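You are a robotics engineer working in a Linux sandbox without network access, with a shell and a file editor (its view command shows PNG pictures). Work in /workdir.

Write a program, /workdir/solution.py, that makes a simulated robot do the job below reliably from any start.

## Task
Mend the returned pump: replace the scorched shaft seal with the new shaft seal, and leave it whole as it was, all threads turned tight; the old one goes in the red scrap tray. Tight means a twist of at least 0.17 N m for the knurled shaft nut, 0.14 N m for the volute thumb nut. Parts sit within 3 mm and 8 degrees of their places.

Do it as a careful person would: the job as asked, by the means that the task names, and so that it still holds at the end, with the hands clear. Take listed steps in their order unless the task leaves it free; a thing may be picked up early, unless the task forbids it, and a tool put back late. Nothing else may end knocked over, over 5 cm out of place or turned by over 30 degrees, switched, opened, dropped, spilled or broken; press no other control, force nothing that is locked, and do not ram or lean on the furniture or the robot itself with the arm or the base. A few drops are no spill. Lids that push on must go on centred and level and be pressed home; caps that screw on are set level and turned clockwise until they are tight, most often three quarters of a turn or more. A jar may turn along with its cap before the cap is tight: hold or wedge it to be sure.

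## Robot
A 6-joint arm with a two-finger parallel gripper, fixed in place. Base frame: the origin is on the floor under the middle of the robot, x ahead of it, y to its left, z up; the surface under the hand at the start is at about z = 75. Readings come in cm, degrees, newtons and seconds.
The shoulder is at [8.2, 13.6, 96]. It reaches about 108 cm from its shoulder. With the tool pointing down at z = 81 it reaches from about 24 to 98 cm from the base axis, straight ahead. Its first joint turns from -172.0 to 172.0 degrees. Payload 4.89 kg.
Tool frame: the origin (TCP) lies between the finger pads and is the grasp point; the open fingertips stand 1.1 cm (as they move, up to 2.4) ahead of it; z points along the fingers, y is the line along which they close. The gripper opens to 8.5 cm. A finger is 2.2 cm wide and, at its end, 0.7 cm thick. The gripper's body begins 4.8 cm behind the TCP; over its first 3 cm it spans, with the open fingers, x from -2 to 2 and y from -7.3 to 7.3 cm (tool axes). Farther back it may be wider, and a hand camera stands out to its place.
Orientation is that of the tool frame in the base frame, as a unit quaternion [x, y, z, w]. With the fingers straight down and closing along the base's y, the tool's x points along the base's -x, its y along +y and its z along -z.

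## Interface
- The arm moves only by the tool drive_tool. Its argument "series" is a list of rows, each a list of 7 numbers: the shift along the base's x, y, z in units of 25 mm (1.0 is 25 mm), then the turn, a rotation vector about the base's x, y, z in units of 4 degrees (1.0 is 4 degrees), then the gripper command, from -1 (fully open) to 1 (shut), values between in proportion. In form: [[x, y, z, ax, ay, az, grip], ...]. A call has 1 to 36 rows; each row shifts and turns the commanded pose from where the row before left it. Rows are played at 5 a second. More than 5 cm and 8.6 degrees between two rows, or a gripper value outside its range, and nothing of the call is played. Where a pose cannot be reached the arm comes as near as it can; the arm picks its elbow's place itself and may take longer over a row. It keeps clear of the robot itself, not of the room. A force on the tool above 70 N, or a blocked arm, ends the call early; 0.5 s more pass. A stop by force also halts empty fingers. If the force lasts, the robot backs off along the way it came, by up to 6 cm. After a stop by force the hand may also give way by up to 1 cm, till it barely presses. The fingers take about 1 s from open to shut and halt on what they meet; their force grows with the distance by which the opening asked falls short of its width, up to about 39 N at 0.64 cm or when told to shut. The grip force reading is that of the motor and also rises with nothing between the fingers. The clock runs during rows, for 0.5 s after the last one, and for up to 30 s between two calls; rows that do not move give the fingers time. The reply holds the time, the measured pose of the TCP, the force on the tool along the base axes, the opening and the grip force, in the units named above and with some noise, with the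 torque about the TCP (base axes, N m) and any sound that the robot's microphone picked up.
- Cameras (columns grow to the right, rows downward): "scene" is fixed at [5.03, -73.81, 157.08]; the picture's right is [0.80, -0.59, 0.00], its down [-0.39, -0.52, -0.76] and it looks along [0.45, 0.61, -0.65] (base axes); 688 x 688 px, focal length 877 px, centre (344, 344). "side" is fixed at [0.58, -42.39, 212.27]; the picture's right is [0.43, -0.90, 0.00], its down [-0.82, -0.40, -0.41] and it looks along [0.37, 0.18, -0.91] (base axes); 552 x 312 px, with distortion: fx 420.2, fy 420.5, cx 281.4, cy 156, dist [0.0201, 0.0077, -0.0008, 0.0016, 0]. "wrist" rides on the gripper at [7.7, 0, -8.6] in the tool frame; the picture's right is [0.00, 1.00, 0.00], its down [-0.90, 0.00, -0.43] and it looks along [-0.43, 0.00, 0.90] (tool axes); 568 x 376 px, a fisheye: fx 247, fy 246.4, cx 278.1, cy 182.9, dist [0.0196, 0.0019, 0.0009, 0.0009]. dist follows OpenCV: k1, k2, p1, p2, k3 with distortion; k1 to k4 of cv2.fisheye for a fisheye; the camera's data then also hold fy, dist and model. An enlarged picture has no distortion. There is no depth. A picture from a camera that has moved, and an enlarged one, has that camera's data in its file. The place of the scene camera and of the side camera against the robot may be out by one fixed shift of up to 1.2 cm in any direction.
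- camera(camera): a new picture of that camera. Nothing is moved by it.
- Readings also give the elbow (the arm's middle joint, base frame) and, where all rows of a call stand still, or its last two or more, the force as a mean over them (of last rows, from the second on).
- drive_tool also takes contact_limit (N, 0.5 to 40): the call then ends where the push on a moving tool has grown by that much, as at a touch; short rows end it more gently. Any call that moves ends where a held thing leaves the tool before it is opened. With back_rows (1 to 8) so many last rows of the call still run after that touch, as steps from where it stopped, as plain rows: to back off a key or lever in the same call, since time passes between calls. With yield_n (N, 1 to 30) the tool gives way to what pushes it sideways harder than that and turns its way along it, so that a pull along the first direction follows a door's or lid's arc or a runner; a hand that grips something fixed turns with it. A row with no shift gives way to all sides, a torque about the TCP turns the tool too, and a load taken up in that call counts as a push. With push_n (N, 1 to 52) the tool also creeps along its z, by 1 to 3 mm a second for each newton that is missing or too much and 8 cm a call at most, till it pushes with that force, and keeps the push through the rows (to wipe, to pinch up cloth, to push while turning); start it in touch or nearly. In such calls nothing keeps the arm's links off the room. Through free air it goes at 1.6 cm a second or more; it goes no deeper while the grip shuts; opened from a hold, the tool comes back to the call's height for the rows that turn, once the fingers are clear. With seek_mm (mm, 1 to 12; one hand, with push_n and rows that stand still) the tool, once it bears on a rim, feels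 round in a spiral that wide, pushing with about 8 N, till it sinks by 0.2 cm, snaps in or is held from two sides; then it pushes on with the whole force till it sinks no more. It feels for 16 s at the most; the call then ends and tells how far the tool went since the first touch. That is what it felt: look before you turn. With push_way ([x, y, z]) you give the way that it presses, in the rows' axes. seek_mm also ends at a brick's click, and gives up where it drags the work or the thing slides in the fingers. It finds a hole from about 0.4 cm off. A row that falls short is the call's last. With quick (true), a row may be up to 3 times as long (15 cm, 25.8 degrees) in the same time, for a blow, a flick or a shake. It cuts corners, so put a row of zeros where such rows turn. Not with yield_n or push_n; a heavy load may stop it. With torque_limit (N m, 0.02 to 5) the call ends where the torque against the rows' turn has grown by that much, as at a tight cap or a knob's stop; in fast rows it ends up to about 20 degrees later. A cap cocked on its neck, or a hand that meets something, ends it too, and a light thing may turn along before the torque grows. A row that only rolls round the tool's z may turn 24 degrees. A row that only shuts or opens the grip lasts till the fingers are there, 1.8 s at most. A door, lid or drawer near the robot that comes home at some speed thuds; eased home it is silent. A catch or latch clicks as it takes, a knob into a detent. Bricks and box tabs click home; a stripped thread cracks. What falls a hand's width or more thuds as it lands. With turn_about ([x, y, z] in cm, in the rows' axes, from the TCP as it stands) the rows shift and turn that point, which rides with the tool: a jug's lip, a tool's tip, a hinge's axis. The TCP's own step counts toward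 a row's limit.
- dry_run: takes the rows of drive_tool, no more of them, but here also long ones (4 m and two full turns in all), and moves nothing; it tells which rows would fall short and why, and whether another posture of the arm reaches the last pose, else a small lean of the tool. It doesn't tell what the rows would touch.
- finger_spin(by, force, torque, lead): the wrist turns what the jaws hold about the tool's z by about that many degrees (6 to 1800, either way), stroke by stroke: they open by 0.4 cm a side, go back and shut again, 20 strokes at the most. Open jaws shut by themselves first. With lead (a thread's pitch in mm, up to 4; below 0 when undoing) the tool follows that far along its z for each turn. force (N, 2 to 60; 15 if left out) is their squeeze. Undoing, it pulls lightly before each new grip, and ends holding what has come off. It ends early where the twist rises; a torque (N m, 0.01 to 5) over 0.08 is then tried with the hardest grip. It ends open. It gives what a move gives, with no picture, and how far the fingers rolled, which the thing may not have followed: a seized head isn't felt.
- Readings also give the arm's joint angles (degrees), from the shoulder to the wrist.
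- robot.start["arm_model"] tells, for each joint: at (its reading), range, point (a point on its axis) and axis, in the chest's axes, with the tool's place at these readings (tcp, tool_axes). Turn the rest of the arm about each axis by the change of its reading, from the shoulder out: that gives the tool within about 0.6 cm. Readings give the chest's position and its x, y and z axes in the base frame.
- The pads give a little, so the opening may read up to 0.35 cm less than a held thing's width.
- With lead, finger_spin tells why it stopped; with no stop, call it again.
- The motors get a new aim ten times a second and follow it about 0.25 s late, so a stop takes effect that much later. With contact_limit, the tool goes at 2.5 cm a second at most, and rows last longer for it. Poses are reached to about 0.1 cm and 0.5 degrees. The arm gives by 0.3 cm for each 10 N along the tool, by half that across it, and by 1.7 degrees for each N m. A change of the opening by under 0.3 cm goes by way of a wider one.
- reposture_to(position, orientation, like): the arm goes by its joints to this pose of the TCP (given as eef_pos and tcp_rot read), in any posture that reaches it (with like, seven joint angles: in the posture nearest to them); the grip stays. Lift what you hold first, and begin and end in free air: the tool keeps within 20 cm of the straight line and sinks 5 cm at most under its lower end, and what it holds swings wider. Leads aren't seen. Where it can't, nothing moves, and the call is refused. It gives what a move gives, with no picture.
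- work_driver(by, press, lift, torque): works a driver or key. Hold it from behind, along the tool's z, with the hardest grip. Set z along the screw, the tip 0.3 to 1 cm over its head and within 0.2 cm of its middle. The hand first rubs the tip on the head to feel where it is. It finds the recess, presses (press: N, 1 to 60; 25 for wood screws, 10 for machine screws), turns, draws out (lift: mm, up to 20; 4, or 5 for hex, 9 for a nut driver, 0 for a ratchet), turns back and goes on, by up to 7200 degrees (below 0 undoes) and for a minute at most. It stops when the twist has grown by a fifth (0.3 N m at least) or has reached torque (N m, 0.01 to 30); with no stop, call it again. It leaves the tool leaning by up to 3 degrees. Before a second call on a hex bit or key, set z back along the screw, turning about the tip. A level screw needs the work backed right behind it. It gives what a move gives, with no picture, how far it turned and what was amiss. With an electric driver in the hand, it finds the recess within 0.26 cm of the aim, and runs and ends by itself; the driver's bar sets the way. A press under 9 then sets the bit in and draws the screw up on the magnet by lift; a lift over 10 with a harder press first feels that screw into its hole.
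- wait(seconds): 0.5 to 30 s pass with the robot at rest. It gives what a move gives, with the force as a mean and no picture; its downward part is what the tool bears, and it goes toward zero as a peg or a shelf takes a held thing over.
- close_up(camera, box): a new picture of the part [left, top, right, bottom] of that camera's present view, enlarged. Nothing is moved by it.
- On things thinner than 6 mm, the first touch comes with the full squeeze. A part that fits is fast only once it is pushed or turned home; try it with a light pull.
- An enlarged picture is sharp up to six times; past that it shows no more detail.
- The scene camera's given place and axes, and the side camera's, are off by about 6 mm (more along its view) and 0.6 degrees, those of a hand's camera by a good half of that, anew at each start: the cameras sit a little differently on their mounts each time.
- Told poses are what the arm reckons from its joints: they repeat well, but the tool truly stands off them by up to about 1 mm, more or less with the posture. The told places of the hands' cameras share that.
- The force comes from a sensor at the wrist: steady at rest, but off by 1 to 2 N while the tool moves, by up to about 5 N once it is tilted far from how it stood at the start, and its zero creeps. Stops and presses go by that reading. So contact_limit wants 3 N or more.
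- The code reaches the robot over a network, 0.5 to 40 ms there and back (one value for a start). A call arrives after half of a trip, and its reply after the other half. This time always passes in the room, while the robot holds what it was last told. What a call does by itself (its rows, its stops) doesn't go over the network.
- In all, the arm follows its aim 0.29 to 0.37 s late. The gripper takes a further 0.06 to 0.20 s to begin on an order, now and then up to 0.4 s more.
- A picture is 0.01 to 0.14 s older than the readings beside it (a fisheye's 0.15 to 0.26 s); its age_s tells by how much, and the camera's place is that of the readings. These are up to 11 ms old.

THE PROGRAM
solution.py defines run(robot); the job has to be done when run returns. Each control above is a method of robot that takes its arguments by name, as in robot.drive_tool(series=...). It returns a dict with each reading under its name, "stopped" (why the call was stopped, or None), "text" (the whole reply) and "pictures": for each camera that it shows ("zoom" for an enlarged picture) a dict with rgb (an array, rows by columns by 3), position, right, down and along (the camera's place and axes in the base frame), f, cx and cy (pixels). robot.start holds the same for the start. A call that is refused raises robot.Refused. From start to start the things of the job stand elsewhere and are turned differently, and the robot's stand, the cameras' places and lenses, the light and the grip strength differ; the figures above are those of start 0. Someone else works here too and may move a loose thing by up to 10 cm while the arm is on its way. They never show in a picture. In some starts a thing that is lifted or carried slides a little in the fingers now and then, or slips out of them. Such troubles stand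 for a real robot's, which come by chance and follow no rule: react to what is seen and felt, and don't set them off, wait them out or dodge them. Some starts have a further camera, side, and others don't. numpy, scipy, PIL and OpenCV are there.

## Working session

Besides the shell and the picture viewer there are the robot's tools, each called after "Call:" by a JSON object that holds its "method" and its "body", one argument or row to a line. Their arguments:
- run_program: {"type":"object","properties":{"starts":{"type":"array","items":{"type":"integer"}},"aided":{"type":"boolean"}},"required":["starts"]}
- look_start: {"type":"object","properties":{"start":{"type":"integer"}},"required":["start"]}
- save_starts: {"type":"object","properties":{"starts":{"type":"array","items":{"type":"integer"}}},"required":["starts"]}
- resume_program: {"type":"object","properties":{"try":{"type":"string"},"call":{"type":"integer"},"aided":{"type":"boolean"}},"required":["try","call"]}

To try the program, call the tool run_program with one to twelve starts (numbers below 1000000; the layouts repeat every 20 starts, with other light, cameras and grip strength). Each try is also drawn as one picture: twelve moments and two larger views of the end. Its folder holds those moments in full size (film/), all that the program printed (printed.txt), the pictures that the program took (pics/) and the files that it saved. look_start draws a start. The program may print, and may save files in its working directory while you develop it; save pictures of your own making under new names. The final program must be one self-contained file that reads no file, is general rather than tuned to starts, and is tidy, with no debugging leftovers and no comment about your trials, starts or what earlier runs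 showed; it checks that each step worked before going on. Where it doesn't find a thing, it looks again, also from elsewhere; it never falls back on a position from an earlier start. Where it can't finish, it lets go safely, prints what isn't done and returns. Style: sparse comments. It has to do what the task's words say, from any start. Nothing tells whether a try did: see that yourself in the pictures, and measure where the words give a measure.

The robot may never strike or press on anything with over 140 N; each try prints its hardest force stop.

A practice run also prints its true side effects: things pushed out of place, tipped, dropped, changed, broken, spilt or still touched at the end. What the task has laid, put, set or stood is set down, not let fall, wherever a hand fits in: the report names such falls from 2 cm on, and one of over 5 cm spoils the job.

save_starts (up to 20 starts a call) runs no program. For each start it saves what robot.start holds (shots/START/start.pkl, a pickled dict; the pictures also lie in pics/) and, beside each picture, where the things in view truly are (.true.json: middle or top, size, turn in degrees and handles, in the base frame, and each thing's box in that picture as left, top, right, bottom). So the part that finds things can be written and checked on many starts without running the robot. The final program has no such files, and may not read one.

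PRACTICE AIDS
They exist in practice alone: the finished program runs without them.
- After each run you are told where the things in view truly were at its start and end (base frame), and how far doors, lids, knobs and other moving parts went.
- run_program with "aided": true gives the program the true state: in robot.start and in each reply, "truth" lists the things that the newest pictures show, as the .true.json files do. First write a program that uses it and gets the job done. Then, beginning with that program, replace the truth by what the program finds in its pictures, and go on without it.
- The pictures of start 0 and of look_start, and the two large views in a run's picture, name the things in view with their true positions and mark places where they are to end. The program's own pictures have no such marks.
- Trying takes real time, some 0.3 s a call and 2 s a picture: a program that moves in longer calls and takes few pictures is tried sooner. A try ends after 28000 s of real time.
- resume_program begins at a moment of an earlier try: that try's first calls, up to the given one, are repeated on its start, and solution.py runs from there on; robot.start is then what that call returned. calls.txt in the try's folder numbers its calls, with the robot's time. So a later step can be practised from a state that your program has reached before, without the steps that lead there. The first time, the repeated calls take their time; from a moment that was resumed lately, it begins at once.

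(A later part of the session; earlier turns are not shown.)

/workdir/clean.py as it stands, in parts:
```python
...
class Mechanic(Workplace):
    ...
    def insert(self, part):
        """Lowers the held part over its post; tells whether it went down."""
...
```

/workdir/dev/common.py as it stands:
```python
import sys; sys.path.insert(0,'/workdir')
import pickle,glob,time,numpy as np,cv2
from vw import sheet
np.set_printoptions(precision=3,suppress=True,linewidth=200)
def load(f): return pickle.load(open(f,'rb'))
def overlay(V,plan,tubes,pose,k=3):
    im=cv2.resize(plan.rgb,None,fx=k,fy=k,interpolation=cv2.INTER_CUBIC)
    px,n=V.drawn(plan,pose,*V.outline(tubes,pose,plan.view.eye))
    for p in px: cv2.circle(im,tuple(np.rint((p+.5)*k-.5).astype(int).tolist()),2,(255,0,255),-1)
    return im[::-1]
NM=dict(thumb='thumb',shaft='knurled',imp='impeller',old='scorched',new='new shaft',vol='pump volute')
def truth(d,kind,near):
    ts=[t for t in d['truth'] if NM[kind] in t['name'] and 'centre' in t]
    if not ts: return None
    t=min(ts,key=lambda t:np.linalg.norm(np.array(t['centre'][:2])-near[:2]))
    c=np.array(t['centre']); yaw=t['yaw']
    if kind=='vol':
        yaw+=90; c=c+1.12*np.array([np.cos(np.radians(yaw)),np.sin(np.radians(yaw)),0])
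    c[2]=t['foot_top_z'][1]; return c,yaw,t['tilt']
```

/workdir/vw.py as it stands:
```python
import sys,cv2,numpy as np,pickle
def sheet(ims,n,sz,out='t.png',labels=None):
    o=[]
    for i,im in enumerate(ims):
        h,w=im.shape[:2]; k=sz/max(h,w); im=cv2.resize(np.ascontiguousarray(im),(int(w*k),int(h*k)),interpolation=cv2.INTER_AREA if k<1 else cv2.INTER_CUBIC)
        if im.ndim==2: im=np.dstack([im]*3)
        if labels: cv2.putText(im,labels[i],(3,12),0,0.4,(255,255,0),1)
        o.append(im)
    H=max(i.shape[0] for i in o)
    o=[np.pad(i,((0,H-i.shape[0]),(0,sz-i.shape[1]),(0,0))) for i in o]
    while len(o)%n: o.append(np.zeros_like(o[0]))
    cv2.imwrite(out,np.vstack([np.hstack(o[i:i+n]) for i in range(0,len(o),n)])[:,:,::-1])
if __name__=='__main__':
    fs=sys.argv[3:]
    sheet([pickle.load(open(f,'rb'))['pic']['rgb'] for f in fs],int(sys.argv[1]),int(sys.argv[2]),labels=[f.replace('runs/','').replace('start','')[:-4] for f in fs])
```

```bash
cd /workdir; grep -v best_pose runs/013_start3/log.txt | cut -c1-190
```

```text
  [33 c24 p13] measure_pump [] -> True [ 0.09 -0.22 -0.12 -0.05  0.43  0.41] P([ 20.45 -53.18  74.97] z=[0. 0. 1.] yaw=-45.1 fit=0.00)
[33 c24 p13] find_pump [] -> None 
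[40 c29 p15] survey [] -> None P([ 11.15 -73.68  74.97] z=[0. 0. 1.] yaw=45.0 fit=0.00) P([ 45.82 -53.18  74.97] z=[0. 0. 1.] yaw=-42.9 fit=0.00)
  [42 c32 p17] examine [new seal [ 26.45 -43.28  76.05] 1.4515] -> P([ 26.62 -43.39  76.77] z=[0. 0. 1.] yaw=0.0 fit=0.55) 
[42 c32 p17] locate [new seal] -> None 
  [48 c35 p18] on_post [left thumb nut] -> P([ 24.26 -49.37  96.71] z=[0. 0. 1.] yaw=-45.1 fit=0.67) 
    [128 c75 p18] unscrew [left thumb nut 0.0] -> None 
      [130 c77 p19] look_in_hand [] -> None P([0.04 0.03 1.19] z=[ 0.    0.01 -1.  ] yaw=-99.2 fit=0.72) TRUE d=[-0.1  -0.04  0.02] tilt=0
    [130 c77 p19] close_on [left thumb nut P([ 24.29 -49.36  97.87] z=[0. 0. 1.] yaw=0.0 fit=0.00) 2.2] -> True 
  [131 c78 p19] take_off [left thumb nut P([ 24.26 -49.37  96.71] z=[0. 0. 1.] yaw=-45.1 fit=0.67)] -> None 
  [131 c78 p19] free_spot [[]] -> [[ 34.6  -47.55  74.97] R(135,0)] 
    [138 c80 p20] look_in_hand [] -> None P([-0.32 -0.11  1.41] z=[-0.01 -0.   -1.  ] yaw=-99.2 fit=0.83) TRUE d=[ 0.19  0.17 -0.2 ] tilt=1
    [145 c85 p21] examine [left thumb nut [ 34.72 -47.72  75.65]] -> P([ 34.63 -47.65  76.67] z=[0. 0. 1.] yaw=0.0 fit=0.73) 
  [145 c85 p21] set_down [[ 34.6  -47.55  74.97] R(135,0)] -> True 
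[145 c85 p21] try_to_remove [left thumb nut] -> True 
  [150 c88 p22] on_post [right thumb nut] -> P([ 16.65 -56.98  96.64] z=[0. 0. 1.] yaw=-45.1 fit=0.67) 
    [230 c127 p22] unscrew [right thumb nut 0.0] -> None 
      [231 c129 p23] look_in_hand [] -> None P([-0.02 -0.03  1.19] z=[ 0.  0. -1.] yaw=-107.8 fit=0.63) TRUE d=[-0.14  0.01  0.07] tilt=0
    [231 c129 p23] close_on [right thumb nut P([ 16.64 -57.04  97.82] z=[0. 0. 1.] yaw=0.0 fit=0.00) 2.2] -> True 
  [233 c130 p23] take_off [right thumb nut P([ 16.65 -56.98  96.64] z=[0. 0. 1.] yaw=-45.1 fit=0.67)] -> None 
  [233 c130 p23] free_spot [[]] -> [[ 33.2  -40.48  74.97] R(135,0)] 
    [239 c132 p24] look_in_hand [] -> None P([-0.34 -0.14  1.36] z=[-0.02  0.   -1.  ] yaw=-107.8 fit=0.83) TRUE d=[ 0.11  0.17 -0.12] tilt=1
    [246 c137 p25] examine [right thumb nut [ 33.25 -40.59  75.72]] -> P([ 33.23 -40.52  76.67] z=[0. 0. 1.] yaw=0.0 fit=0.72) 
  [246 c137 p25] set_down [[ 33.2  -40.48  74.97] R(135,0)] -> True 
[246 c137 p25] try_to_remove [right thumb nut] -> True 
  [252 c140 p26] on_post [volute] -> P([ 20.41 -53.18  97.36] z=[0. 0. 1.] yaw=-44.8 fit=0.38) 
      [262 c148 p27] look_in_hand [] -> None P([ 0.01 -0.14  0.55] z=[ 0.  0. -1.] yaw=179.9 fit=0.37) TRUE d=[ 1.2   0.14 -0.03] tilt=0
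    [262 c148 p27] close_on [volute P([ 20.45 -53.18  97.17] z=[0. 0. 1.] yaw=-45.1 fit=0.00) 4.4] -> True 
  [265 c149 p27] take_off [volute P([ 20.41 -53.18  97.36] z=[0. 0. 1.] yaw=-44.8 fit=0.38)] -> None 
  [265 c149 p27] free_spot [[]] -> [[ 26.15 -30.57  74.97] R(135,0)] 
    [270 c151 p28] look_in_hand [] -> None P([-0.02 -0.13  0.55] z=[ 0.  0. -1.] yaw=179.0 fit=0.49) TRUE d=[1.15 0.19 0.01] tilt=3
    [276 c156 p29] examine [volute [ 26.17 -30.58  78.23]] -> P([ 26.33 -30.75  81.17] z=[0. 0. 1.] yaw=-44.2 fit=0.56) 
  [276 c156 p29] set_down [[ 26.15 -30.57  74.97] R(135,0)] -> True 
[276 c156 p29] try_to_remove [volute] -> True 
  [282 c159 p30] on_post [shaft nut] -> P([ 20.43 -53.21  96.24] z=[0. 0. 1.] yaw=-45.1 fit=0.68) 
    [361 c197 p30] unscrew [shaft nut 0.0] -> None 
      [362 c199 p31] look_in_hand [] -> None P([ 0.06 -0.02  1.21] z=[ 0.  0. -1.] yaw=-103.6 fit=0.77) TRUE d=[-0.12 -0.03  0.01] tilt=0
    [362 c199 p31] close_on [shaft nut P([ 20.43 -53.16  97.56] z=[0. 0. 1.] yaw=0.0 fit=0.00) 2.4] -> True 
  [364 c200 p31] take_off [shaft nut P([ 20.43 -53.21  96.24] z=[0. 0. 1.] yaw=-45.1 fit=0.68)] -> None 
  [364 c200 p31] free_spot [[]] -> [[ 40.27 -41.91  74.97] R(135,0)] 
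    [370 c202 p32] look_in_hand [] -> None P([-0.26 -0.13  1.3 ] z=[ 0.03 -0.   -1.  ] yaw=-103.7 fit=0.76) TRUE d=[ 0.17  0.11 -0.08] tilt=0
    [377 c207 p33] examine [shaft nut [ 40.31 -42.04  75.76]] -> P([ 40.26 -41.95  76.67] z=[0. 0. 1.] yaw=0.0 fit=0.64) 
  [377 c207 p33] set_down [[ 40.27 -41.91  74.97] R(135,0)] -> True 
[377 c207 p33] try_to_remove [shaft nut] -> True 
  [385 c212 p34] on_post [impeller] -> P([ 20.42 -53.15  94.71] z=[0. 0. 1.] yaw=-45.1 fit=0.64) 
      [393 c219 p35] look_in_hand [] -> None P([-0.03 -0.09  1.85] z=[ 0. -0. -1.] yaw=-179.9 fit=0.54) TRUE d=[ 0.06  0.12 -0.03] tilt=0
    [393 c219 p35] close_on [impeller P([ 20.45 -53.18  94.57] z=[0. 0. 1.] yaw=-45.1 fit=0.00) 1.9] -> True 
  [396 c220 p35] take_off [impeller P([ 20.42 -53.15  94.71] z=[0. 0. 1.] yaw=-45.1 fit=0.64)] -> None 
  [396 c220 p35] free_spot [[]] -> [[ 40.29 -33.42  74.97] R(135,0)] 
    [401 c222 p36] look_in_hand [] -> None P([ 0.02 -0.14  1.85] z=[ 0. -0. -1.] yaw=-179.9 fit=0.63) TRUE d=[ 0.06  0.08 -0.03] tilt=1
    [408 c227 p37] examine [impeller [ 40.29 -33.42  75.86]] -> P([ 40.3  -33.41  76.77] z=[0. 0. 1.] yaw=0.0 fit=0.70) 
  [408 c227 p37] set_down [[ 40.29 -33.42  74.97] R(135,0)] -> True 
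[408 c227 p37] try_to_remove [impeller] -> True 
  [415 c232 p38] on_post [scorched seal] -> P([ 20.43 -53.15  92.98] z=[0. 0. 1.] yaw=-45.1 fit=0.42) 
      [423 c238 p39] look_in_hand [] -> None P([ 0.04 -0.12  0.87] z=[-0.  0. -1.] yaw=-179.8 fit=0.42) TRUE d=[ 0.06  0.15 -0.03] tilt=0
    [423 c238 p39] close_on [scorched seal P([ 20.45 -53.18  92.77] z=[0. 0. 1.] yaw=-45.1 fit=0.00) 2.6] -> True 
  [426 c239 p39] take_off [scorched seal P([ 20.43 -53.15  92.98] z=[0. 0. 1.] yaw=-45.1 fit=0.42)] -> None 
    [435 c245 p42] look_in_hand [] -> None P([ 0.08 -0.12  0.87] z=[-0.  0. -1.] yaw=-179.8 fit=0.59) TRUE d=[0.11 0.11 0.  ] tilt=0
    [442 c250 p43] examine [scorched seal [ 11.31 -73.72  76.27]] -> P([ 11.3  -73.7   77.17] z=[0. 0. 1.] yaw=0.0 fit=0.71) 
  [442 c250 p43] set_down [[ 11.25 -73.78  74.97] R(135,0)] -> True 
    [448 c254 p45] examine [scorched seal [ 11.3  -73.7   76.27]] -> P([ 11.29 -73.72  77.17] z=[0. 0. 1.] yaw=0.0 fit=0.71) 
  [448 c254 p45] locate [scorched seal] -> None 
[448 c254 p45] try_to_scrap [scorched seal] -> True 
        [454 c256 p46] examine [new seal [ 26.62 -43.39  75.87]] -> P([ 26.58 -43.37  76.77] z=[0. 0. 1.] yaw=0.0 fit=0.63) 
      [454 c256 p46] locate [new seal] -> None 
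      [454 c256 p46] choose_grip [new seal []] -> [R(180,15) 2.6] 
      [462 c259 p47] examine [new seal [ 26.58 -43.37  75.87]] -> P([ 26.57 -43.34  76.77] z=[0. 0. 1.] yaw=0.0 fit=0.67) 
        [469 c264 p48] look_in_hand [] -> None P([ 0.24 -0.15  1.18] z=[ 0.26  0.   -0.97] yaw=179.7 fit=0.55) TRUE d=[-0.    0.11 -0.03] tilt=0
      [469 c264 p48] close_on [new seal P([ 26.57 -43.34  76.77] z=[0. 0. 1.] yaw=0.0 fit=0.67) 2.6] -> True 
    [469 c264 p48] pick [new seal] -> False 
    [469 c264 p48] free_spot [] -> [[ 16.23 -40.45  74.97] R(-150,15)] 
      [475 c266 p49] look_in_hand [] -> None P([ 0.27 -0.1   1.19] z=[ 0.26  0.   -0.97] yaw=179.7 fit=0.63) TRUE d=[-0.07  0.08 -0.06] tilt=0
      [482 c271 p50] examine [new seal [ 16.3  -40.4   75.87]] -> P([ 16.21 -40.42  76.77] z=[0. 0. 1.] yaw=0.0 fit=0.68) 
    [482 c271 p50] set_down [[ 16.23 -40.45  74.97] R(-150,15)] -> True 
      [482 c271 p50] choose_grip [new seal []] -> [R(135,0) 2.6] 
      [490 c274 p51] examine [new seal [ 16.21 -40.42  75.87]] -> P([ 16.24 -40.43  76.77] z=[0. 0. 1.] yaw=0.0 fit=0.67) 
        [497 c279 p52] look_in_hand [] -> None P([ 0.02 -0.13  0.83] z=[-0.01 -0.   -1.  ] yaw=134.9 fit=0.62) TRUE d=[ 0.07  0.11 -0.03] tilt=0
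      [497 c279 p52] close_on [new seal P([ 16.24 -40.43  76.77] z=[0. 0. 1.] yaw=0.0 fit=0.67) 2.6] -> True 
    [497 c279 p52] pick [new seal] -> False 
  [497 c279 p52] fetch [new seal] -> None 
    [504 c283 p53] look_in_hand [] -> None P([ 0.02 -0.11  0.83] z=[-0.01 -0.   -1.  ] yaw=134.9 fit=0.56) TRUE d=[ 0.12  0.14 -0.04] tilt=0
  [511 c286 p53] insert [new seal] -> True rise 0.01
  [518 c293 p54] on_post [new seal] -> P([ 20.39 -53.19  92.76] z=[0. 0. 1.] yaw=-45.1 fit=0.44) 
[518 c293 p54] try_to_fit [new seal] -> True 
        [522 c295 p55] examine [impeller [ 40.3  -33.41  75.87]] -> P([ 40.33 -33.44  76.77] z=[0. 0. 1.] yaw=0.0 fit=0.73) 
      [522 c295 p55] locate [impeller] -> None 
      [522 c295 p55] choose_grip [impeller []] -> [R(135,0) 1.9] 
      [525 c298 p56] examine [impeller [ 40.33 -33.44  75.87]] -> P([ 40.3  -33.44  76.77] z=[0. 0. 1.] yaw=0.0 fit=0.70) 
        [531 c303 p57] look_in_hand [] -> None P([-0.03 -0.16  1.89] z=[-0.  0. -1.] yaw=135.2 fit=0.64) TRUE d=[ 0.09  0.09 -0.03] tilt=0
      [531 c303 p57] close_on [impeller P([ 40.3  -33.44  76.77] z=[0. 0. 1.] yaw=0.0 fit=0.70) 1.9] -> True 
    [531 c303 p57] pick [impeller] -> False 
  [531 c303 p57] fetch [impeller] -> None 
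    [539 c307 p58] look_in_hand [] -> None P([-0.02 -0.12  1.89] z=[-0.  0. -1.] yaw=135.2 fit=0.62) TRUE d=[0.05 0.1  0.  ] tilt=0
  [548 c313 p58] insert [impeller] -> True rise 0.01
  [556 c320 p59] on_post [impeller] -> P([ 20.44 -53.19  94.69] z=[0. 0. 1.] yaw=-45.1 fit=0.64) 
[556 c320 p59] try_to_fit [impeller] -> True 
        [559 c322 p60] examine [shaft nut [ 40.26 -41.95  75.82]] -> P([ 40.25 -41.94  76.67] z=[0. 0. 1.] yaw=0.0 fit=0.57) 
      [559 c322 p60] locate [shaft nut] -> None 
      [559 c322 p60] choose_grip [shaft nut []] -> [R(135,0) 2.4] 
      [563 c325 p61] examine [shaft nut [ 40.25 -41.94  75.82]] -> P([ 40.25 -41.94  76.67] z=[0. 0. 1.] yaw=0.0 fit=0.67) 
        [570 c330 p62] look_in_hand [] -> None P([-0.05 -0.12  1.2 ] z=[ 0.    0.01 -1.  ] yaw=135.2 fit=0.78) TRUE d=[ 0.14  0.15 -0.08] tilt=1
      [570 c330 p62] close_on [shaft nut P([ 40.25 -41.94  76.67] z=[0. 0. 1.] yaw=0.0 fit=0.67) 2.4] -> True 
    [570 c330 p62] pick [shaft nut] -> False 
  [570 c330 p62] fetch [shaft nut] -> None 
    [577 c334 p63] look_in_hand [] -> None P([-0.03 -0.11  1.2 ] z=[ 0.    0.01 -1.  ] yaw=135.2 fit=0.78) TRUE d=[ 0.07  0.2  -0.03] tilt=0
  [585 c340 p63] insert [shaft nut] -> True rise 0.76
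    [671 c385 p63] tighten [shaft nut] -> True 
  [671 c385 p63] screw_on [shaft nut] -> True 
  [678 c390 p64] on_post [shaft nut] -> P([ 20.47 -53.2   96.27] z=[0. 0. 1.] yaw=-45.1 fit=0.66) 
[678 c390 p64] try_to_fit [shaft nut] -> True 
        [681 c392 p65] examine [volute [ 26.33 -30.75  78.07]] -> P([ 26.38 -30.77  81.17] z=[0. 0. 1.] yaw=-44.1 fit=0.60) 
      [681 c392 p65] locate [volute] -> None 
      [681 c392 p65] choose_grip [volute []] -> [R(136,0) 4.4] 
      [686 c395 p66] examine [volute [ 26.38 -30.77  78.07]] -> P([ 26.34 -30.74  81.17] z=[0. 0. 1.] yaw=-44.2 fit=0.56) 
        [692 c400 p67] look_in_hand [] -> None P([-0.03 -0.15  0.48] z=[ 0.  0. -1.] yaw=-179.5 fit=0.55) TRUE d=[ 1.19  0.18 -0.03] tilt=0
      [692 c400 p67] close_on [volute P([ 26.34 -30.74  81.17] z=[0. 0. 1.] yaw=-44.2 fit=0.56) 4.4] -> True 
    [692 c400 p67] pick [volute] -> False 
  [692 c400 p67] fetch [volute] -> None 
    [700 c404 p68] look_in_hand [] -> None P([-0.03 -0.14  0.48] z=[-0.  0. -1.] yaw=-179.4 fit=0.52) TRUE d=[ 1.2   0.12 -0.02] tilt=0
  [709 c409 p68] insert [volute] -> True rise 0.00
  [714 c414 p69] on_post [volute] -> P([ 20.41 -53.2   97.27] z=[0. 0. 1.] yaw=-45.2 fit=0.42) 
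[714 c414 p69] try_to_fit [volute] -> True 
        [718 c416 p70] examine [right thumb nut [ 33.23 -40.52  75.82]] -> P([ 33.23 -40.53  76.67] z=[0. 0. 1.] yaw=0.0 fit=0.55) 
      [718 c416 p70] locate [right thumb nut] -> None 
      [718 c416 p70] choose_grip [right thumb nut []] -> [R(135,0) 2.2] 
      [723 c419 p71] examine [right thumb nut [ 33.23 -40.53  75.82]] -> P([ 33.2  -40.51  76.67] z=[0. 0. 1.] yaw=0.0 fit=0.70) 
        [734 c427 p72] look_in_hand [] -> None P([-0.03 -0.09  1.18] z=[-0.  0. -1.] yaw=135.1 fit=0.76) TRUE d=[ 0.1   0.16 -0.08] tilt=1
      [734 c427 p72] close_on [right thumb nut P([ 33.2  -40.51  76.67] z=[0. 0. 1.] yaw=0.0 fit=0.70) 2.2] -> True 
    [734 c427 p72] pick [right thumb nut] -> False 
  [734 c427 p72] fetch [right thumb nut] -> None 
   !! 428 736.2 [33.18, -40.5, 96.92] ['heard: thud', 'stopped in row 9: the held thing left the tool; the commanded pose is now the measured one']
    insert [right thumb nut] RAISED Dropped 
  try_to_fit [right thumb nut] RAISED Dropped 
  [748 c436 p74] on_post [right thumb nut] -> None 
        [752 c439 p76] examine [right thumb nut [ 34.98 -38.1   75.99] 1.371] -> P([ 35.12 -38.18  74.97] z=[ 0. -0. -1.] yaw=0.0 fit=0.54) 
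      [752 c439 p76] locate [right thumb nut] -> None 
      [762 c442 p77] examine [right thumb nut [ 35.12 -38.18  75.82]] -> P([ 35.13 -38.12  74.97] z=[ 0. -0. -1.] yaw=0.0 fit=0.48) 
        [770 c447 p78] look_in_hand [] -> None P([-0.97  0.1   2.84] z=[-0.71  0.    0.7 ] yaw=-0.2 fit=0.45) TRUE d=[ 0.04 -0.12 -0.07] tilt=180
      [770 c447 p78] close_on [right thumb nut P([ 35.13 -38.12  74.97] z=[ 0. -0. -1.] yaw=0.0 fit=0.48) 2.2] -> True 
    [770 c447 p78] pick [right thumb nut] -> True 
      [786 c454 p79] examine [right thumb nut [ 35.14 -38.28  76.15]] -> P([ 35.92 -38.55  76.03] z=[ 1.   -0.02  0.  ] yaw=-1.4 fit=0.62) 
    [786 c454 p79] set_down [[ 35.12 -38.22  75.82] R(180,-45)] -> True 
      [793 c457 p80] examine [right thumb nut [ 35.07 -38.53  76.03]] -> P([ 35.9  -38.53  76.03] z=[1.   0.03 0.  ] yaw=1.5 fit=0.59) 
        [800 c462 p81] look_in_hand [] -> None P([-0.68 -0.18  1.63] z=[-0.7   0.04 -0.71] yaw=-179.8 fit=0.47) TRUE d=[ 0.01  0.2  -0.09] tilt=90
      [800 c462 p81] close_on [right thumb nut P([ 35.9  -38.53  76.03] z=[1.   0.03 0.  ] yaw=1.5 fit=0.59) 2.2] -> True 
    [800 c462 p81] pick [right thumb nut] -> True 
      [816 c469 p82] examine [right thumb nut [ 35.01 -38.74  75.97]] -> P([ 35.   -39.06  76.67] z=[0. 0. 1.] yaw=0.0 fit=0.60) 
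    [816 c469 p82] set_down [[ 35.03 -38.7   76.03] R(-1,-45)] -> True 
      [816 c469 p82] choose_grip [right thumb nut []] -> [R(135,0) 2.2] 
      [824 c472 p83] examine [right thumb nut [ 35.   -39.06  75.82]] -> P([ 35.02 -39.1   76.67] z=[0. 0. 1.] yaw=0.0 fit=0.68) 
        [832 c477 p84] look_in_hand [] -> None P([-0.01 -0.16  1.27] z=[ 0.   -0.01 -1.  ] yaw=135.0 fit=0.77) TRUE d=[ 0.14  0.15 -0.08] tilt=0
      [832 c477 p84] close_on [right thumb nut P([ 35.02 -39.1   76.67] z=[0. 0. 1.] yaw=0.0 fit=0.68) 2.2] -> True 
    [832 c477 p84] pick [right thumb nut] -> False 
  [832 c477 p84] fetch [right thumb nut] -> None 
    [839 c481 p85] look_in_hand [] -> None P([-0.   -0.11  1.27] z=[ 0.   -0.01 -1.  ] yaw=135.0 fit=0.75) TRUE d=[ 0.11  0.1  -0.01] tilt=1
  [844 c484 p85] insert [right thumb nut] -> True rise 0.61
    [930 c527 p85] tighten [right thumb nut] -> True 
  [930 c527 p85] screw_on [right thumb nut] -> True 
  [937 c532 p86] on_post [right thumb nut] -> P([ 16.6  -56.98  96.69] z=[0. 0. 1.] yaw=-45.1 fit=0.70) 
[937 c532 p86] try_to_fit [right thumb nut] -> True 
        [940 c534 p87] examine [left thumb nut [ 34.63 -47.65  75.82]] -> P([ 34.63 -47.67  76.67] z=[0. 0. 1.] yaw=0.0 fit=0.60) 
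      [940 c534 p87] locate [left thumb nut] -> None 
      [940 c534 p87] choose_grip [left thumb nut []] -> [R(135,0) 2.2] 
      [945 c537 p88] examine [left thumb nut [ 34.63 -47.67  75.82]] -> P([ 34.61 -47.67  76.67] z=[0. 0. 1.] yaw=0.0 fit=0.68) 
        [954 c543 p89] look_in_hand [] -> None P([ 0.04 -0.13  1.17] z=[ 0. -0. -1.] yaw=134.7 fit=0.74) TRUE d=[ 0.05  0.12 -0.08] tilt=0
      [954 c543 p89] close_on [left thumb nut P([ 34.61 -47.67  76.67] z=[0. 0. 1.] yaw=0.0 fit=0.68) 2.2] -> True 
    [954 c543 p89] pick [left thumb nut] -> False 
  [954 c543 p89] fetch [left thumb nut] -> None 
    [960 c547 p90] look_in_hand [] -> None P([ 0.08 -0.13  1.17] z=[ 0. -0. -1.] yaw=134.7 fit=0.68) TRUE d=[ 0.06  0.18 -0.  ] tilt=1
  [964 c550 p90] insert [left thumb nut] -> True rise 0.63
    [1022 c581 p90] tighten [left thumb nut] -> False 
    [1048 c600 p90] tighten [left thumb nut] -> False 
    [1073 c619 p90] tighten [left thumb nut] -> False 
    [1098 c638 p90] tighten [left thumb nut] -> False 
    [1149 c675 p90] tighten [left thumb nut] -> False 
    [1201 c713 p90] tighten [left thumb nut] -> False 
    [1253 c751 p90] tighten [left thumb nut] -> False 
    [1304 c788 p90] tighten [left thumb nut] -> True 
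  [1304 c788 p90] screw_on [left thumb nut] -> True 
  [1312 c793 p91] on_post [left thumb nut] -> P([ 24.23 -49.33  96.84] z=[0. 0. 1.] yaw=-45.1 fit=0.69) 
[1312 c793 p91] try_to_fit [left thumb nut] -> True 
```

View /workdir/runs/013_start3/film.png

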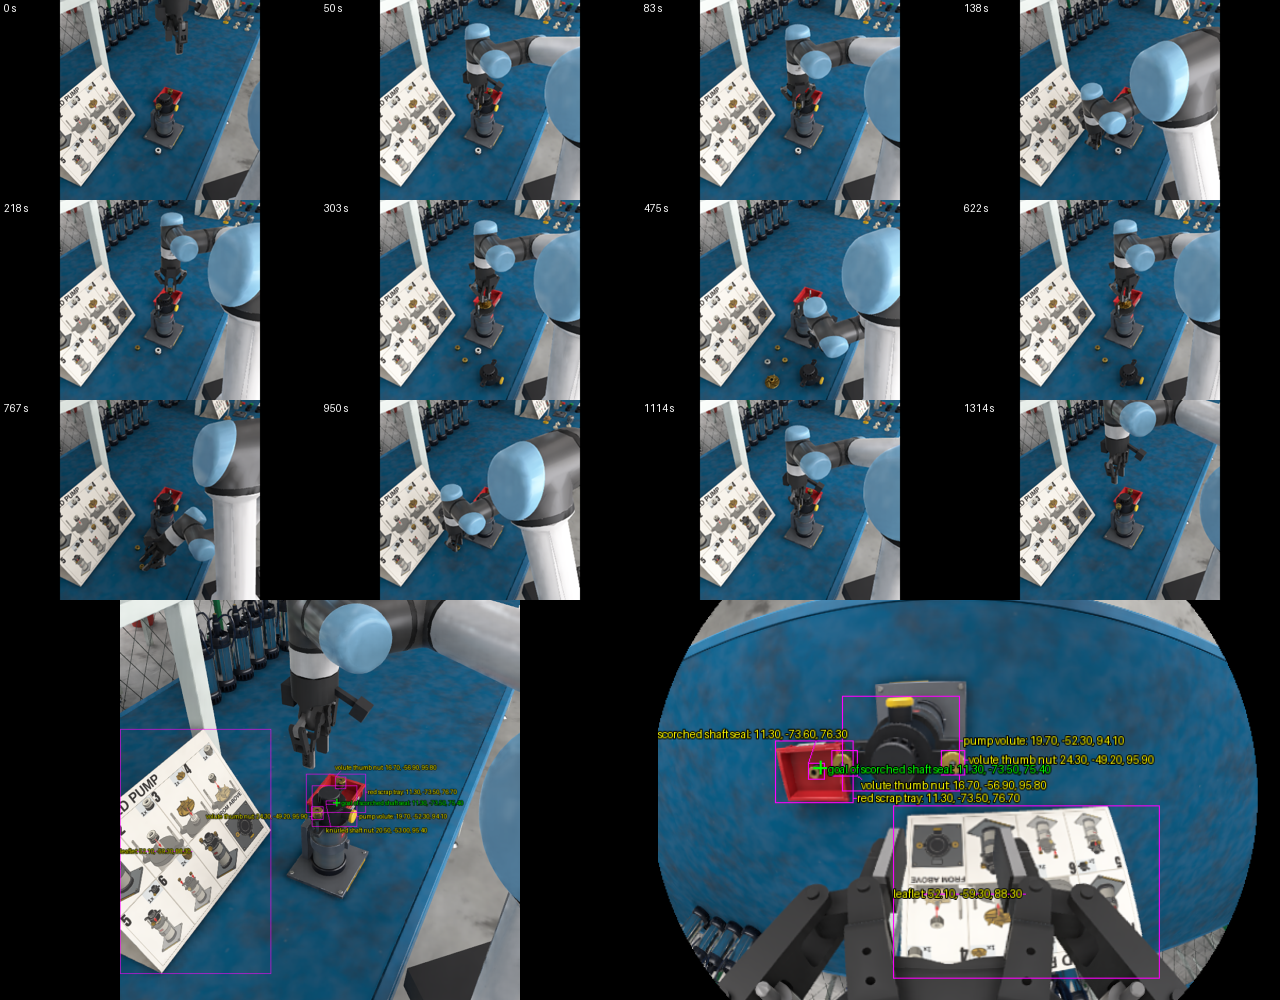

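```bash
cd /workdir && python3 - <<'E'
import sys; sys.path.insert(0,'dev')
from common import *
from scipy.spatial.transform import Rotation as Rot
for run in ('runs/010_start1','runs/011_start150'):
    R0=None
    for f in sorted(glob.glob(run+'/v*.pkl'))[:12]:
        d=load(f); p=d['pic']; A=np.array([p[k] for k in('right','down','along')]).T
        m=d['R'].T@(p['position']-d['p']); M=d['R'].T@A
        if R0 is None: R0=M
        print(f[-18:],d['p'],'yaw %.0f'%np.degrees(np.arctan2(d['R'][1,0],d['R'][0,0])),m,'base',d['R']@(m-[7.7,0,-8.66]),Rot.from_matrix(M@R0.T).as_rotvec(degrees=True))
E
sed -n '/^c548 /,/^c600 /p' runs/013_start3/moves.txt | cut -c1-200
```

```text
art1/v000_over.pkl [ 24.08 -63.63 115.04] yaw 135 [ 7.562 -0.072 -8.692] base [ 0.046 -0.149  0.033] [-0. -0. -0.]
rt1/v001_overz.pkl [ 24.08 -63.63 115.04] yaw 135 [ 7.562 -0.072 -8.692] base [ 0.046 -0.149  0.033] [ 0.003  0.    -0.   ]
tart1/v002_cal.pkl [ 24.06 -63.61 105.97] yaw -135 [ 7.735 -0.121 -8.69 ] base [ 0.061 -0.11   0.03 ] [-0.06  -0.028  0.076]
tart1/v003_cal.pkl [ 24.07 -63.68 105.99] yaw 135 [ 7.584 -0.057 -8.674] base [ 0.042 -0.122  0.014] [ 0.013 -0.042  0.034]
tart1/v004_cal.pkl [ 24.07 -63.69 105.99] yaw 45 [ 7.633  0.09  -8.648] base [ 0.016 -0.111 -0.011] [-0.111 -0.211  0.059]
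tart1/v005_cal.pkl [ 24.   -63.59 105.97] yaw -45 [ 7.806  0.076 -8.674] base [ 0.021 -0.129  0.014] [-0.12  -0.056  0.132]
rt1/v006_bench.pkl [ 38.23 -46.69 108.02] yaw 135 [ 7.581 -0.084 -8.661] base [ 0.024 -0.144  0.002] [-0.012 -0.131 -0.007]
007_seat_thumb.pkl [ 27.86 -59.89 102.25] yaw 135 [ 7.595 -0.05  -8.676] base [ 0.04  -0.109  0.016] [-0.017 -0.04   0.062]
v008_off_thumb.pkl [ 27.85 -59.8  103.02] yaw 135 [ 7.576 -0.049 -8.692] base [ 0.054 -0.122  0.032] [-0.067 -0.127  0.02 ]
v009_low_thumb.pkl [ 28.34 -45.29  79.4 ] yaw 135 [ 7.566 -0.055 -8.676] base [ 0.055 -0.133  0.016] [ 0.004 -0.039  0.144]
0_parked_thumb.pkl [ 28.32 -45.17  82.73] yaw 135 [ 7.566 -0.055 -8.656] base [ 0.055 -0.133 -0.004] [-0.009 -0.039  0.105]
011_seat_thumb.pkl [ 20.2  -67.55 102.1 ] yaw 135 [ 7.568 -0.025 -8.696] base [ 0.076 -0.111  0.036] [ 0.028 -0.163  0.131]
t150/v000_over.pkl [ 24.03 -56.55 115.  ] yaw 135 [ 7.649 -0.054 -8.694] base [-0.002 -0.074  0.034] [0. 0. 0.]
150/v001_overz.pkl [ 24.03 -56.55 115.  ] yaw 135 [ 7.656 -0.061 -8.684] base [-0.012 -0.074  0.024] [0.    0.003 0.002]
rt150/v002_cal.pkl [ 23.98 -56.61 106.01] yaw -135 [ 7.774 -0.043 -8.638] base [-0.022 -0.083 -0.022] [ 0.027  0.004 -0.026]
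rt150/v003_cal.pkl [ 23.97 -56.6  106.01] yaw 135 [ 7.615 -0.058 -8.654] base [ 0.019 -0.101 -0.006] [-0.018  0.03  -0.047]
rt150/v004_cal.pkl [ 23.99 -56.59 106.  ] yaw 45 [ 7.643  0.044 -8.664] base [-0.009 -0.071  0.004] [-0.081 -0.024 -0.128]
rt150/v005_cal.pkl [ 23.99 -56.6  106.  ] yaw -45 [ 7.736  0.086 -8.646] base [-0.035 -0.087 -0.014] [-0.017 -0.012 -0.078]
150/v006_bench.pkl [ 38.21 -39.54 107.97] yaw 135 [ 7.639 -0.104 -8.686] base [-0.03  -0.116  0.026] [ 0.008 -0.005 -0.079]
v007_bench_new.pkl [ 35.91 -46.65  82.49] yaw 135 [ 7.655 -0.073 -8.656] base [-0.019 -0.084 -0.004] [ 0.025 -0.096  0.013]
0/v008_low_new.pkl [ 32.44 -36.87  79.01] yaw 135 [ 7.653 -0.104 -8.656] base [-0.04  -0.106 -0.004] [-0.047  0.021 -0.016]
v009_bench_new.pkl [ 32.51 -36.84  82.44] yaw 135 [ 7.675 -0.063 -8.656] base [-0.028 -0.062 -0.004] [ 0.02  -0.116 -0.013]
/v010_slid_new.pkl [ 32.47 -36.85  79.03] yaw 135 [ 7.646 -0.097 -8.646] base [-0.03  -0.106 -0.014] [-0.033  0.027 -0.001]
/v011_slid_new.pkl [ 32.5  -36.81  78.99] yaw 135 [ 7.641 -0.101 -8.656] base [-0.029 -0.114 -0.004] [ 0.035 -0.106 -0.002]
c548 t=960.7 n=1 {} p=[24.44, -49.34, 100.14] q7=-39.2 F=[0.6, -0.8, 0.2] Tz=0.01 w=2.13 []
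c549 t=962.9 n=10 {'contact_limit': 5} p=[24.37, -49.3, 98.47] q7=-39.3 F=[0.5, -0.7, 0.6] Tz=0.03 w=2.13 ['stopped in row 8: the force on the tool changed by as much as was asked; the commanded pose 
c550 t=964.2 n=12 {'contact_limit': 3} p=[24.37, -49.3, 98.47] q7=-39.3 F=[0.2, -0.6, 0.6] Tz=0.02 w=2.13 ['stopped in row 4: the force on the tool changed by as much as was asked; the commanded pose 
c551 t=966.1 n=6 {} p=[24.3, -49.3, 98.43] q7=-164.5 F=[-1.9, 0.5, -1.7] Tz=-0.38 w=2.17 []
c552 t=970.2 n=14 {'torque_limit': 0.12} p=[24.32, -49.26, 98.33] q7=164.6 F=[-2.9, 0.4, -2.0] Tz=0.04 w=2.13 []
c553 t=971.5 n=1 {} p=[24.44, -49.33, 98.46] q7=165.2 F=[0.0, -1.1, 0.0] Tz=0.0 w=3.33 []
c554 t=975.0 n=14 {} p=[24.46, -49.33, 98.46] q7=-164.9 F=[-0.1, -0.5, -0.5] Tz=0.0 w=3.33 []
c555 t=976.0 n=1 {} p=[24.23, -49.36, 98.37] q7=-165.1 F=[-0.1, -0.8, 0.0] Tz=0.01 w=3.33 []
c556 t=977.3 n=1 {} p=[24.26, -49.36, 98.38] q7=-165.3 F=[2.5, 0.0, 0.5] Tz=0.04 w=2.13 []
c557 t=980.9 n=14 {'torque_limit': 0.12} p=[24.35, -49.32, 98.29] q7=164.8 F=[4.0, 1.4, 0.0] Tz=0.03 w=2.13 []
c558 t=982.6 n=1 {} p=[24.36, -49.32, 98.29] q7=165.0 F=[0.3, -0.1, 0.1] Tz=0.02 w=3.33 []
c559 t=986.2 n=14 {} p=[24.25, -49.37, 98.44] q7=-165.5 F=[0.1, -0.2, 0.0] Tz=0.03 w=3.33 []
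c560 t=987.1 n=1 {} p=[24.28, -49.35, 98.32] q7=-165.4 F=[0.5, -0.5, 0.1] Tz=0.01 w=3.33 []
c561 t=988.5 n=1 {} p=[24.31, -49.36, 98.32] q7=-165.2 F=[1.2, -0.9, 0.2] Tz=0.02 w=2.13 []
c562 t=992.0 n=14 {'torque_limit': 0.12} p=[24.35, -49.36, 98.25] q7=164.9 F=[3.1, 0.5, -0.3] Tz=0.03 w=2.13 []
c563 t=993.5 n=1 {} p=[24.25, -49.31, 98.29] q7=164.7 F=[0.2, -0.3, -0.2] Tz=0.01 w=3.33 []
c564 t=997.0 n=14 {} p=[24.27, -49.31, 98.28] q7=-164.8 F=[0.4, -0.4, -0.1] Tz=0.02 w=3.33 []
c565 t=997.9 n=1 {} p=[24.24, -49.42, 98.3] q7=-164.8 F=[0.2, -0.3, -0.3] Tz=0.01 w=3.33 []
c566 t=999.4 n=1 {} p=[24.27, -49.42, 98.31] q7=-164.7 F=[1.3, -0.5, 0.3] Tz=0.03 w=2.13 []
c567 t=1003.2 n=14 {'torque_limit': 0.12} p=[24.45, -49.36, 98.23] q7=135.2 F=[1.1, -0.9, 0.1] Tz=-0.06 w=2.13 ['stopped in row 14: the torque grew by the amount asked; the commanded pose is now the m
c568 t=1004.3 n=1 {} p=[24.46, -49.36, 98.23] q7=134.3 F=[-0.1, -0.2, -0.1] Tz=0.01 w=3.33 []
c569 t=1006.8 n=9 {} p=[24.46, -49.36, 98.23] q7=-59.8 F=[0.7, -0.7, -0.3] Tz=0.02 w=3.33 []
c570 t=1007.7 n=1 {} p=[24.24, -49.39, 97.84] q7=-59.9 F=[0.3, -0.7, 0.3] Tz=0.03 w=3.33 []
c571 t=1009.0 n=1 {} p=[24.31, -49.21, 97.86] q7=-60.0 F=[1.1, 3.0, 1.1] Tz=0.03 w=2.2 []
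c572 t=1010.3 n=3 {} p=[24.31, -49.22, 97.86] q7=-56.1 F=[1.3, 5.2, 0.9] Tz=0.07 w=2.2 []
c573 t=1011.6 n=3 {} p=[24.31, -49.22, 97.85] q7=-52.2 F=[1.0, 5.6, 1.2] Tz=0.05 w=2.2 []
c574 t=1013.0 n=3 {} p=[24.31, -49.22, 97.85] q7=-48.0 F=[1.1, 5.4, 1.0] Tz=0.07 w=2.2 []
c575 t=1014.3 n=3 {} p=[24.31, -49.22, 97.85] q7=-43.9 F=[1.0, 4.5, 0.0] Tz=0.05 w=2.2 []
c576 t=1015.6 n=3 {} p=[24.31, -49.22, 97.85] q7=-39.9 F=[1.5, 5.3, 1.4] Tz=0.06 w=2.2 []
c577 t=1016.9 n=3 {} p=[24.31, -49.22, 97.85] q7=-36.1 F=[1.6, 5.0, 1.2] Tz=0.08 w=2.2 []
c578 t=1018.2 n=3 {} p=[24.31, -49.22, 97.85] q7=-32.0 F=[1.4, 5.5, 1.3] Tz=0.06 w=2.2 []
c579 t=1019.5 n=3 {} p=[24.31, -49.23, 97.84] q7=-27.9 F=[2.0, 5.3, 1.5] Tz=0.06 w=2.2 []
c580 t=1020.8 n=3 {} p=[24.31, -49.23, 97.84] q7=-24.1 F=[1.6, 5.0, 1.4] Tz=0.06 w=2.2 []
c581 t=1022.1 n=3 {} p=[24.31, -49.23, 97.84] q7=-20.1 F=[1.9, 5.0, 1.3] Tz=0.08 w=2.2 []
c582 t=1023.9 n=1 {} p=[24.32, -49.23, 97.84] q7=-20.1 F=[0.1, -0.5, 0.0] Tz=0.02 w=3.33 []
c583 t=1026.0 n=7 {} p=[24.27, -49.41, 97.83] q7=-164.8 F=[0.5, -0.2, -0.1] Tz=0.01 w=3.33 []
c584 t=1026.9 n=1 {} p=[24.27, -49.39, 98.12] q7=-164.7 F=[0.0, -0.5, -0.6] Tz=0.0 w=3.33 []
c585 t=1028.4 n=1 {} p=[24.27, -49.38, 98.14] q7=-164.6 F=[0.3, -0.8, -0.3] Tz=0.0 w=2.17 []
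c586 t=1029.3 n=14 {'torque_limit': 0.12} p=[24.26, -49.39, 98.14] q7=-162.0 F=[-0.1, -0.2, -0.1] Tz=-0.07 w=2.13 ['stopped in row 2: the torque grew by the amount asked; the commanded pose is now the
c587 t=1030.6 n=1 {} p=[24.26, -49.39, 98.14] q7=-162.7 F=[0.4, -0.6, -0.3] Tz=0.02 w=3.33 []
c588 t=1032.3 n=5 {} p=[24.26, -49.4, 98.14] q7=-60.0 F=[0.6, -0.1, -0.2] Tz=0.01 w=3.33 []
c589 t=1033.2 n=1 {} p=[24.28, -49.3, 97.93] q7=-60.2 F=[0.3, -0.3, -0.3] Tz=0.01 w=3.33 []
c590 t=1034.8 n=1 {} p=[24.33, -49.24, 97.85] q7=-60.1 F=[1.3, 2.0, 0.3] Tz=0.01 w=2.2 []
c591 t=1036.1 n=3 {} p=[24.32, -49.24, 97.85] q7=-56.1 F=[1.2, 3.3, 0.9] Tz=0.06 w=2.2 []
c592 t=1037.4 n=3 {} p=[24.32, -49.25, 97.85] q7=-52.0 F=[1.1, 3.5, 1.2] Tz=0.08 w=2.2 []
c593 t=1038.7 n=3 {} p=[24.32, -49.25, 97.85] q7=-48.2 F=[1.4, 1.8, 0.2] Tz=0.05 w=2.2 []
c594 t=1040.0 n=3 {} p=[24.32, -49.25, 97.85] q7=-44.2 F=[1.3, 3.6, 0.9] Tz=0.06 w=2.2 []
c595 t=1041.3 n=3 {} p=[24.32, -49.25, 97.85] q7=-40.3 F=[1.2, 2.7, 0.5] Tz=0.08 w=2.2 []
c596 t=1042.6 n=3 {} p=[24.32, -49.26, 97.84] q7=-36.3 F=[0.7, 2.3, 0.1] Tz=0.06 w=2.2 []
c597 t=1044.0 n=3 {} p=[24.32, -49.26, 97.84] q7=-32.0 F=[1.5, 2.9, 0.3] Tz=0.07 w=2.2 []
c598 t=1045.3 n=3 {} p=[24.32, -49.26, 97.84] q7=-28.0 F=[1.2, 3.1, 0.0] Tz=0.07 w=2.2 []
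c599 t=1046.6 n=3 {} p=[24.31, -49.26, 97.84] q7=-24.2 F=[1.3, 3.0, 0.0] Tz=0.08 w=2.2 []
c600 t=1047.9 n=3 {} p=[24.31, -49.27, 97.84] q7=-20.2 F=[1.8, 3.2, 0.3] Tz=0.08 w=2.2 []
```

```bash
cd /workdir && sed -n '/^c600 /,/^c790 /p' runs/013_start3/moves.txt | awk '{ if ($0 ~ /torque_limit/) print substr($0,1,150); else if ($3=="n=3") {match($0,/Tz=[-0-9.]+/); printf "%s ", substr($0,RSTART+3,RLENGTH-3)} }' ; echo; echo ---; sed -n '/^c339 /,/^c386 /p;/^c483 /,/^c528 /p' runs/013_start3/moves.txt | awk '{ if ($0 ~ /torque_limit/|| $0 ~ /w=2\.[0-9]+ /&&$3!="n=3") print substr($0,1,130); else if ($3=="n=3") {match($0,/Tz=[-0-9.]+/); printf "%s ", substr($0,RSTART+3,RLENGTH-3)} }'
```

```text
0.08 c605 t=1054.6 n=14 {'torque_limit': 0.12} p=[24.28, -49.37, 98.06] q7=-163.0 F=[1.4, -0.8, 0.2] Tz=-0.1 w=2.17 ['stopped in row 2: the torque grew by 
0.0 0.07 0.09 0.09 0.07 0.07 0.08 0.07 0.02 0.08 c624 t=1079.8 n=14 {'torque_limit': 0.12} p=[24.27, -49.33, 97.99] q7=-163.2 F=[0.9, -0.1, -0.2] Tz=-0.11 w=2.2 ['stopped in row 2: the torque grew by
0.07 0.07 0.08 0.06 0.07 0.05 0.07 0.06 0.06 0.07 c642 t=1104.2 n=14 {'torque_limit': 0.12} p=[24.27, -49.36, 97.83] q7=-161.2 F=[0.4, -0.5, 0.2] Tz=-0.13 w=2.13 ['stopped in row 2: the torque grew by
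0.07 0.05 0.04 0.04 0.07 0.09 0.08 0.1 0.05 0.08 0.1 0.1 0.09 0.07 0.04 0.1 0.12 0.09 0.09 0.08 0.08 0.09 0.1 0.11 0.09 0.11 0.1 0.1 0.09 0.1 c679 t=1156.6 n=14 {'torque_limit': 0.12} p=[24.27, -49.36, 97.81] q7=-163.2 F=[0.3, -1.0, 0.0] Tz=-0.05 w=2.17 ['stopped in row 2: the torque grew by
0.06 0.09 0.09 0.08 0.07 0.07 0.09 0.07 0.07 0.07 0.08 0.08 0.09 0.09 0.08 0.08 0.1 0.09 0.1 0.09 0.1 0.09 0.11 0.1 0.1 0.12 0.1 0.09 0.07 0.06 c717 t=1208.1 n=14 {'torque_limit': 0.12} p=[24.21, -49.35, 97.86] q7=-140.8 F=[0.6, -0.6, -0.2] Tz=-0.05 w=2.17 ['stopped in row 3: the torque grew b
0.08 0.08 0.06 0.09 0.09 0.09 0.14 0.15 0.12 0.1 0.11 0.08 0.08 0.1 0.12 0.11 0.13 0.12 0.14 0.14 0.13 0.13 0.11 0.13 0.14 0.14 0.12 0.12 0.13 0.14 c755 t=1259.5 n=14 {'torque_limit': 0.12} p=[24.27, -49.4, 97.87] q7=-162.3 F=[-0.5, -0.4, 1.2] Tz=-0.08 w=2.17 ['stopped in row 2: the torque grew by
0.12 0.13 0.17 0.14 0.15 0.15 0.13 0.16 0.14 0.15 0.17 0.14 0.14 0.17 0.18 0.2 0.18 0.15 0.18 0.18 0.16 0.16 0.14 0.15 0.16 0.2 0.22 0.21 0.22 0.21 
---
c339 t=583.5 n=5 {'contact_limit': 5} p=[20.5, -53.06, 98.23] q7=-43.5 F=[0.3, -0.1, 1.0] Tz=0.01 w=2.39 ['stopped in row 3: the f
c340 t=584.8 n=13 {'contact_limit': 3} p=[20.5, -53.06, 98.23] q7=-43.5 F=[0.1, -0.2, 1.1] Tz=0.01 w=2.39 ['stopped in row 4: the 
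c341 t=586.7 n=6 {} p=[20.45, -53.09, 98.2] q7=-165.3 F=[-2.3, 1.9, 0.0] Tz=-0.17 w=2.39 []
c342 t=590.6 n=14 {'torque_limit': 0.12} p=[20.48, -53.1, 98.09] q7=164.2 F=[-0.8, 0.1, -3.5] Tz=0.03 w=2.39 []
c346 t=597.7 n=1 {} p=[20.44, -53.17, 98.11] q7=-165.0 F=[-1.4, -0.1, 0.5] Tz=0.01 w=2.39 []
c347 t=601.2 n=14 {'torque_limit': 0.12} p=[20.51, -53.18, 97.98] q7=165.0 F=[2.7, -1.6, 0.0] Tz=0.04 w=2.39 []
c351 t=608.2 n=1 {} p=[20.44, -53.18, 97.99] q7=-165.2 F=[1.3, 0.2, 0.5] Tz=0.01 w=2.39 []
c352 t=611.8 n=14 {'torque_limit': 0.12} p=[20.51, -53.18, 97.9] q7=164.8 F=[3.4, -0.9, 0.6] Tz=0.03 w=2.39 []
c356 t=618.8 n=1 {} p=[20.45, -53.17, 97.91] q7=-164.6 F=[-2.6, 0.8, 0.4] Tz=0.02 w=2.39 []
c357 t=622.3 n=14 {'torque_limit': 0.12} p=[20.49, -53.15, 97.8] q7=165.3 F=[0.7, 3.1, 0.4] Tz=0.04 w=2.39 []
c361 t=629.4 n=1 {} p=[20.44, -53.15, 97.72] q7=-165.6 F=[0.4, 0.2, 0.2] Tz=0.01 w=2.39 []
c362 t=633.3 n=14 {'torque_limit': 0.12} p=[20.5, -53.16, 97.6] q7=164.8 F=[2.7, 1.4, 0.6] Tz=0.04 w=2.39 []
c366 t=640.5 n=1 {} p=[20.43, -53.16, 97.73] q7=-164.9 F=[-0.7, 0.6, 0.1] Tz=0.02 w=2.39 []
c367 t=644.1 n=14 {'torque_limit': 0.12} p=[20.5, -53.17, 97.62] q7=165.0 F=[3.0, 2.0, 0.3] Tz=0.02 w=2.39 []
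c371 t=651.1 n=1 {} p=[20.45, -53.16, 97.56] q7=-164.7 F=[0.5, -0.7, 1.2] Tz=0.02 w=2.39 []
c372 t=653.7 n=14 {'torque_limit': 0.12} p=[20.45, -53.12, 97.5] q7=29.7 F=[-1.8, -4.7, -0.1] Tz=-0.02 w=2.36 ['stopped in row 10:
c376 t=659.2 n=1 {} p=[20.58, -53.09, 97.48] q7=-61.9 F=[2.0, 4.8, 1.1] Tz=0.0 w=2.36 []
0.05 0.06 0.06 0.09 0.14 0.13 0.21 0.23 0.29 c483 t=842.3 n=10 {'contact_limit': 5} p=[16.72, -56.92, 98.55] q7=-47.6 F=[0.4, -1.5, 0.6] Tz=0.02 w=2.2 ['stopped in row 8: the 
c484 t=843.6 n=12 {'contact_limit': 3} p=[16.72, -56.92, 98.55] q7=-47.6 F=[-0.1, -0.9, 1.0] Tz=0.03 w=2.2 ['stopped in row 4: the
c485 t=845.3 n=5 {} p=[16.62, -56.93, 98.54] q7=-164.8 F=[1.2, -0.7, -0.4] Tz=-0.27 w=2.2 []
c486 t=849.3 n=14 {'torque_limit': 0.12} p=[16.68, -56.91, 98.46] q7=164.7 F=[0.0, -0.3, -3.0] Tz=0.04 w=2.2 []
c490 t=856.6 n=1 {} p=[16.63, -56.98, 98.39] q7=-164.8 F=[0.1, -0.5, 0.0] Tz=0.02 w=2.2 []
c491 t=860.1 n=14 {'torque_limit': 0.12} p=[16.67, -56.97, 98.29] q7=165.0 F=[2.6, -1.3, 0.1] Tz=0.03 w=2.2 []
c495 t=867.2 n=1 {} p=[16.62, -56.97, 98.32] q7=-165.1 F=[1.8, -1.5, 0.4] Tz=0.01 w=2.2 []
c496 t=870.7 n=14 {'torque_limit': 0.12} p=[16.67, -56.98, 98.21] q7=164.8 F=[2.8, 1.2, 0.6] Tz=0.03 w=2.2 []
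c500 t=877.9 n=1 {} p=[16.62, -56.94, 98.2] q7=-164.8 F=[2.2, -1.0, 0.2] Tz=0.01 w=2.2 []
c501 t=881.5 n=14 {'torque_limit': 0.12} p=[16.66, -56.95, 98.13] q7=165.2 F=[3.2, 1.3, 0.4] Tz=0.04 w=2.2 []
c504 t=887.4 n=1 {} p=[16.64, -56.97, 98.17] q7=-164.7 F=[-0.6, -0.3, 0.4] Tz=0.03 w=2.2 []
c505 t=890.9 n=14 {'torque_limit': 0.12} p=[16.66, -56.96, 98.09] q7=165.1 F=[2.3, -2.4, 0.1] Tz=0.04 w=2.2 []
c509 t=898.2 n=1 {} p=[16.61, -57.03, 98.06] q7=-165.0 F=[0.6, -1.8, 0.8] Tz=0.01 w=2.2 []
c510 t=902.1 n=14 {'torque_limit': 0.12} p=[16.69, -57.05, 97.95] q7=164.9 F=[2.9, -1.7, 0.1] Tz=0.04 w=2.2 []
c514 t=909.1 n=1 {} p=[16.63, -57.01, 97.93] q7=-164.7 F=[1.0, -1.2, 1.1] Tz=0.01 w=2.2 []
c515 t=913.6 n=14 {'torque_limit': 0.12} p=[16.69, -56.97, 97.83] q7=146.0 F=[0.4, 0.3, -0.4] Tz=-0.06 w=2.13 ['stopped in row 14:
c519 t=919.7 n=1 {} p=[16.73, -56.95, 97.81] q7=-59.9 F=[2.5, 3.1, 0.1] Tz=0.04 w=2.13 []
0.09 0.1 0.09 0.13 0.14 0.18 0.22 0.24 
```

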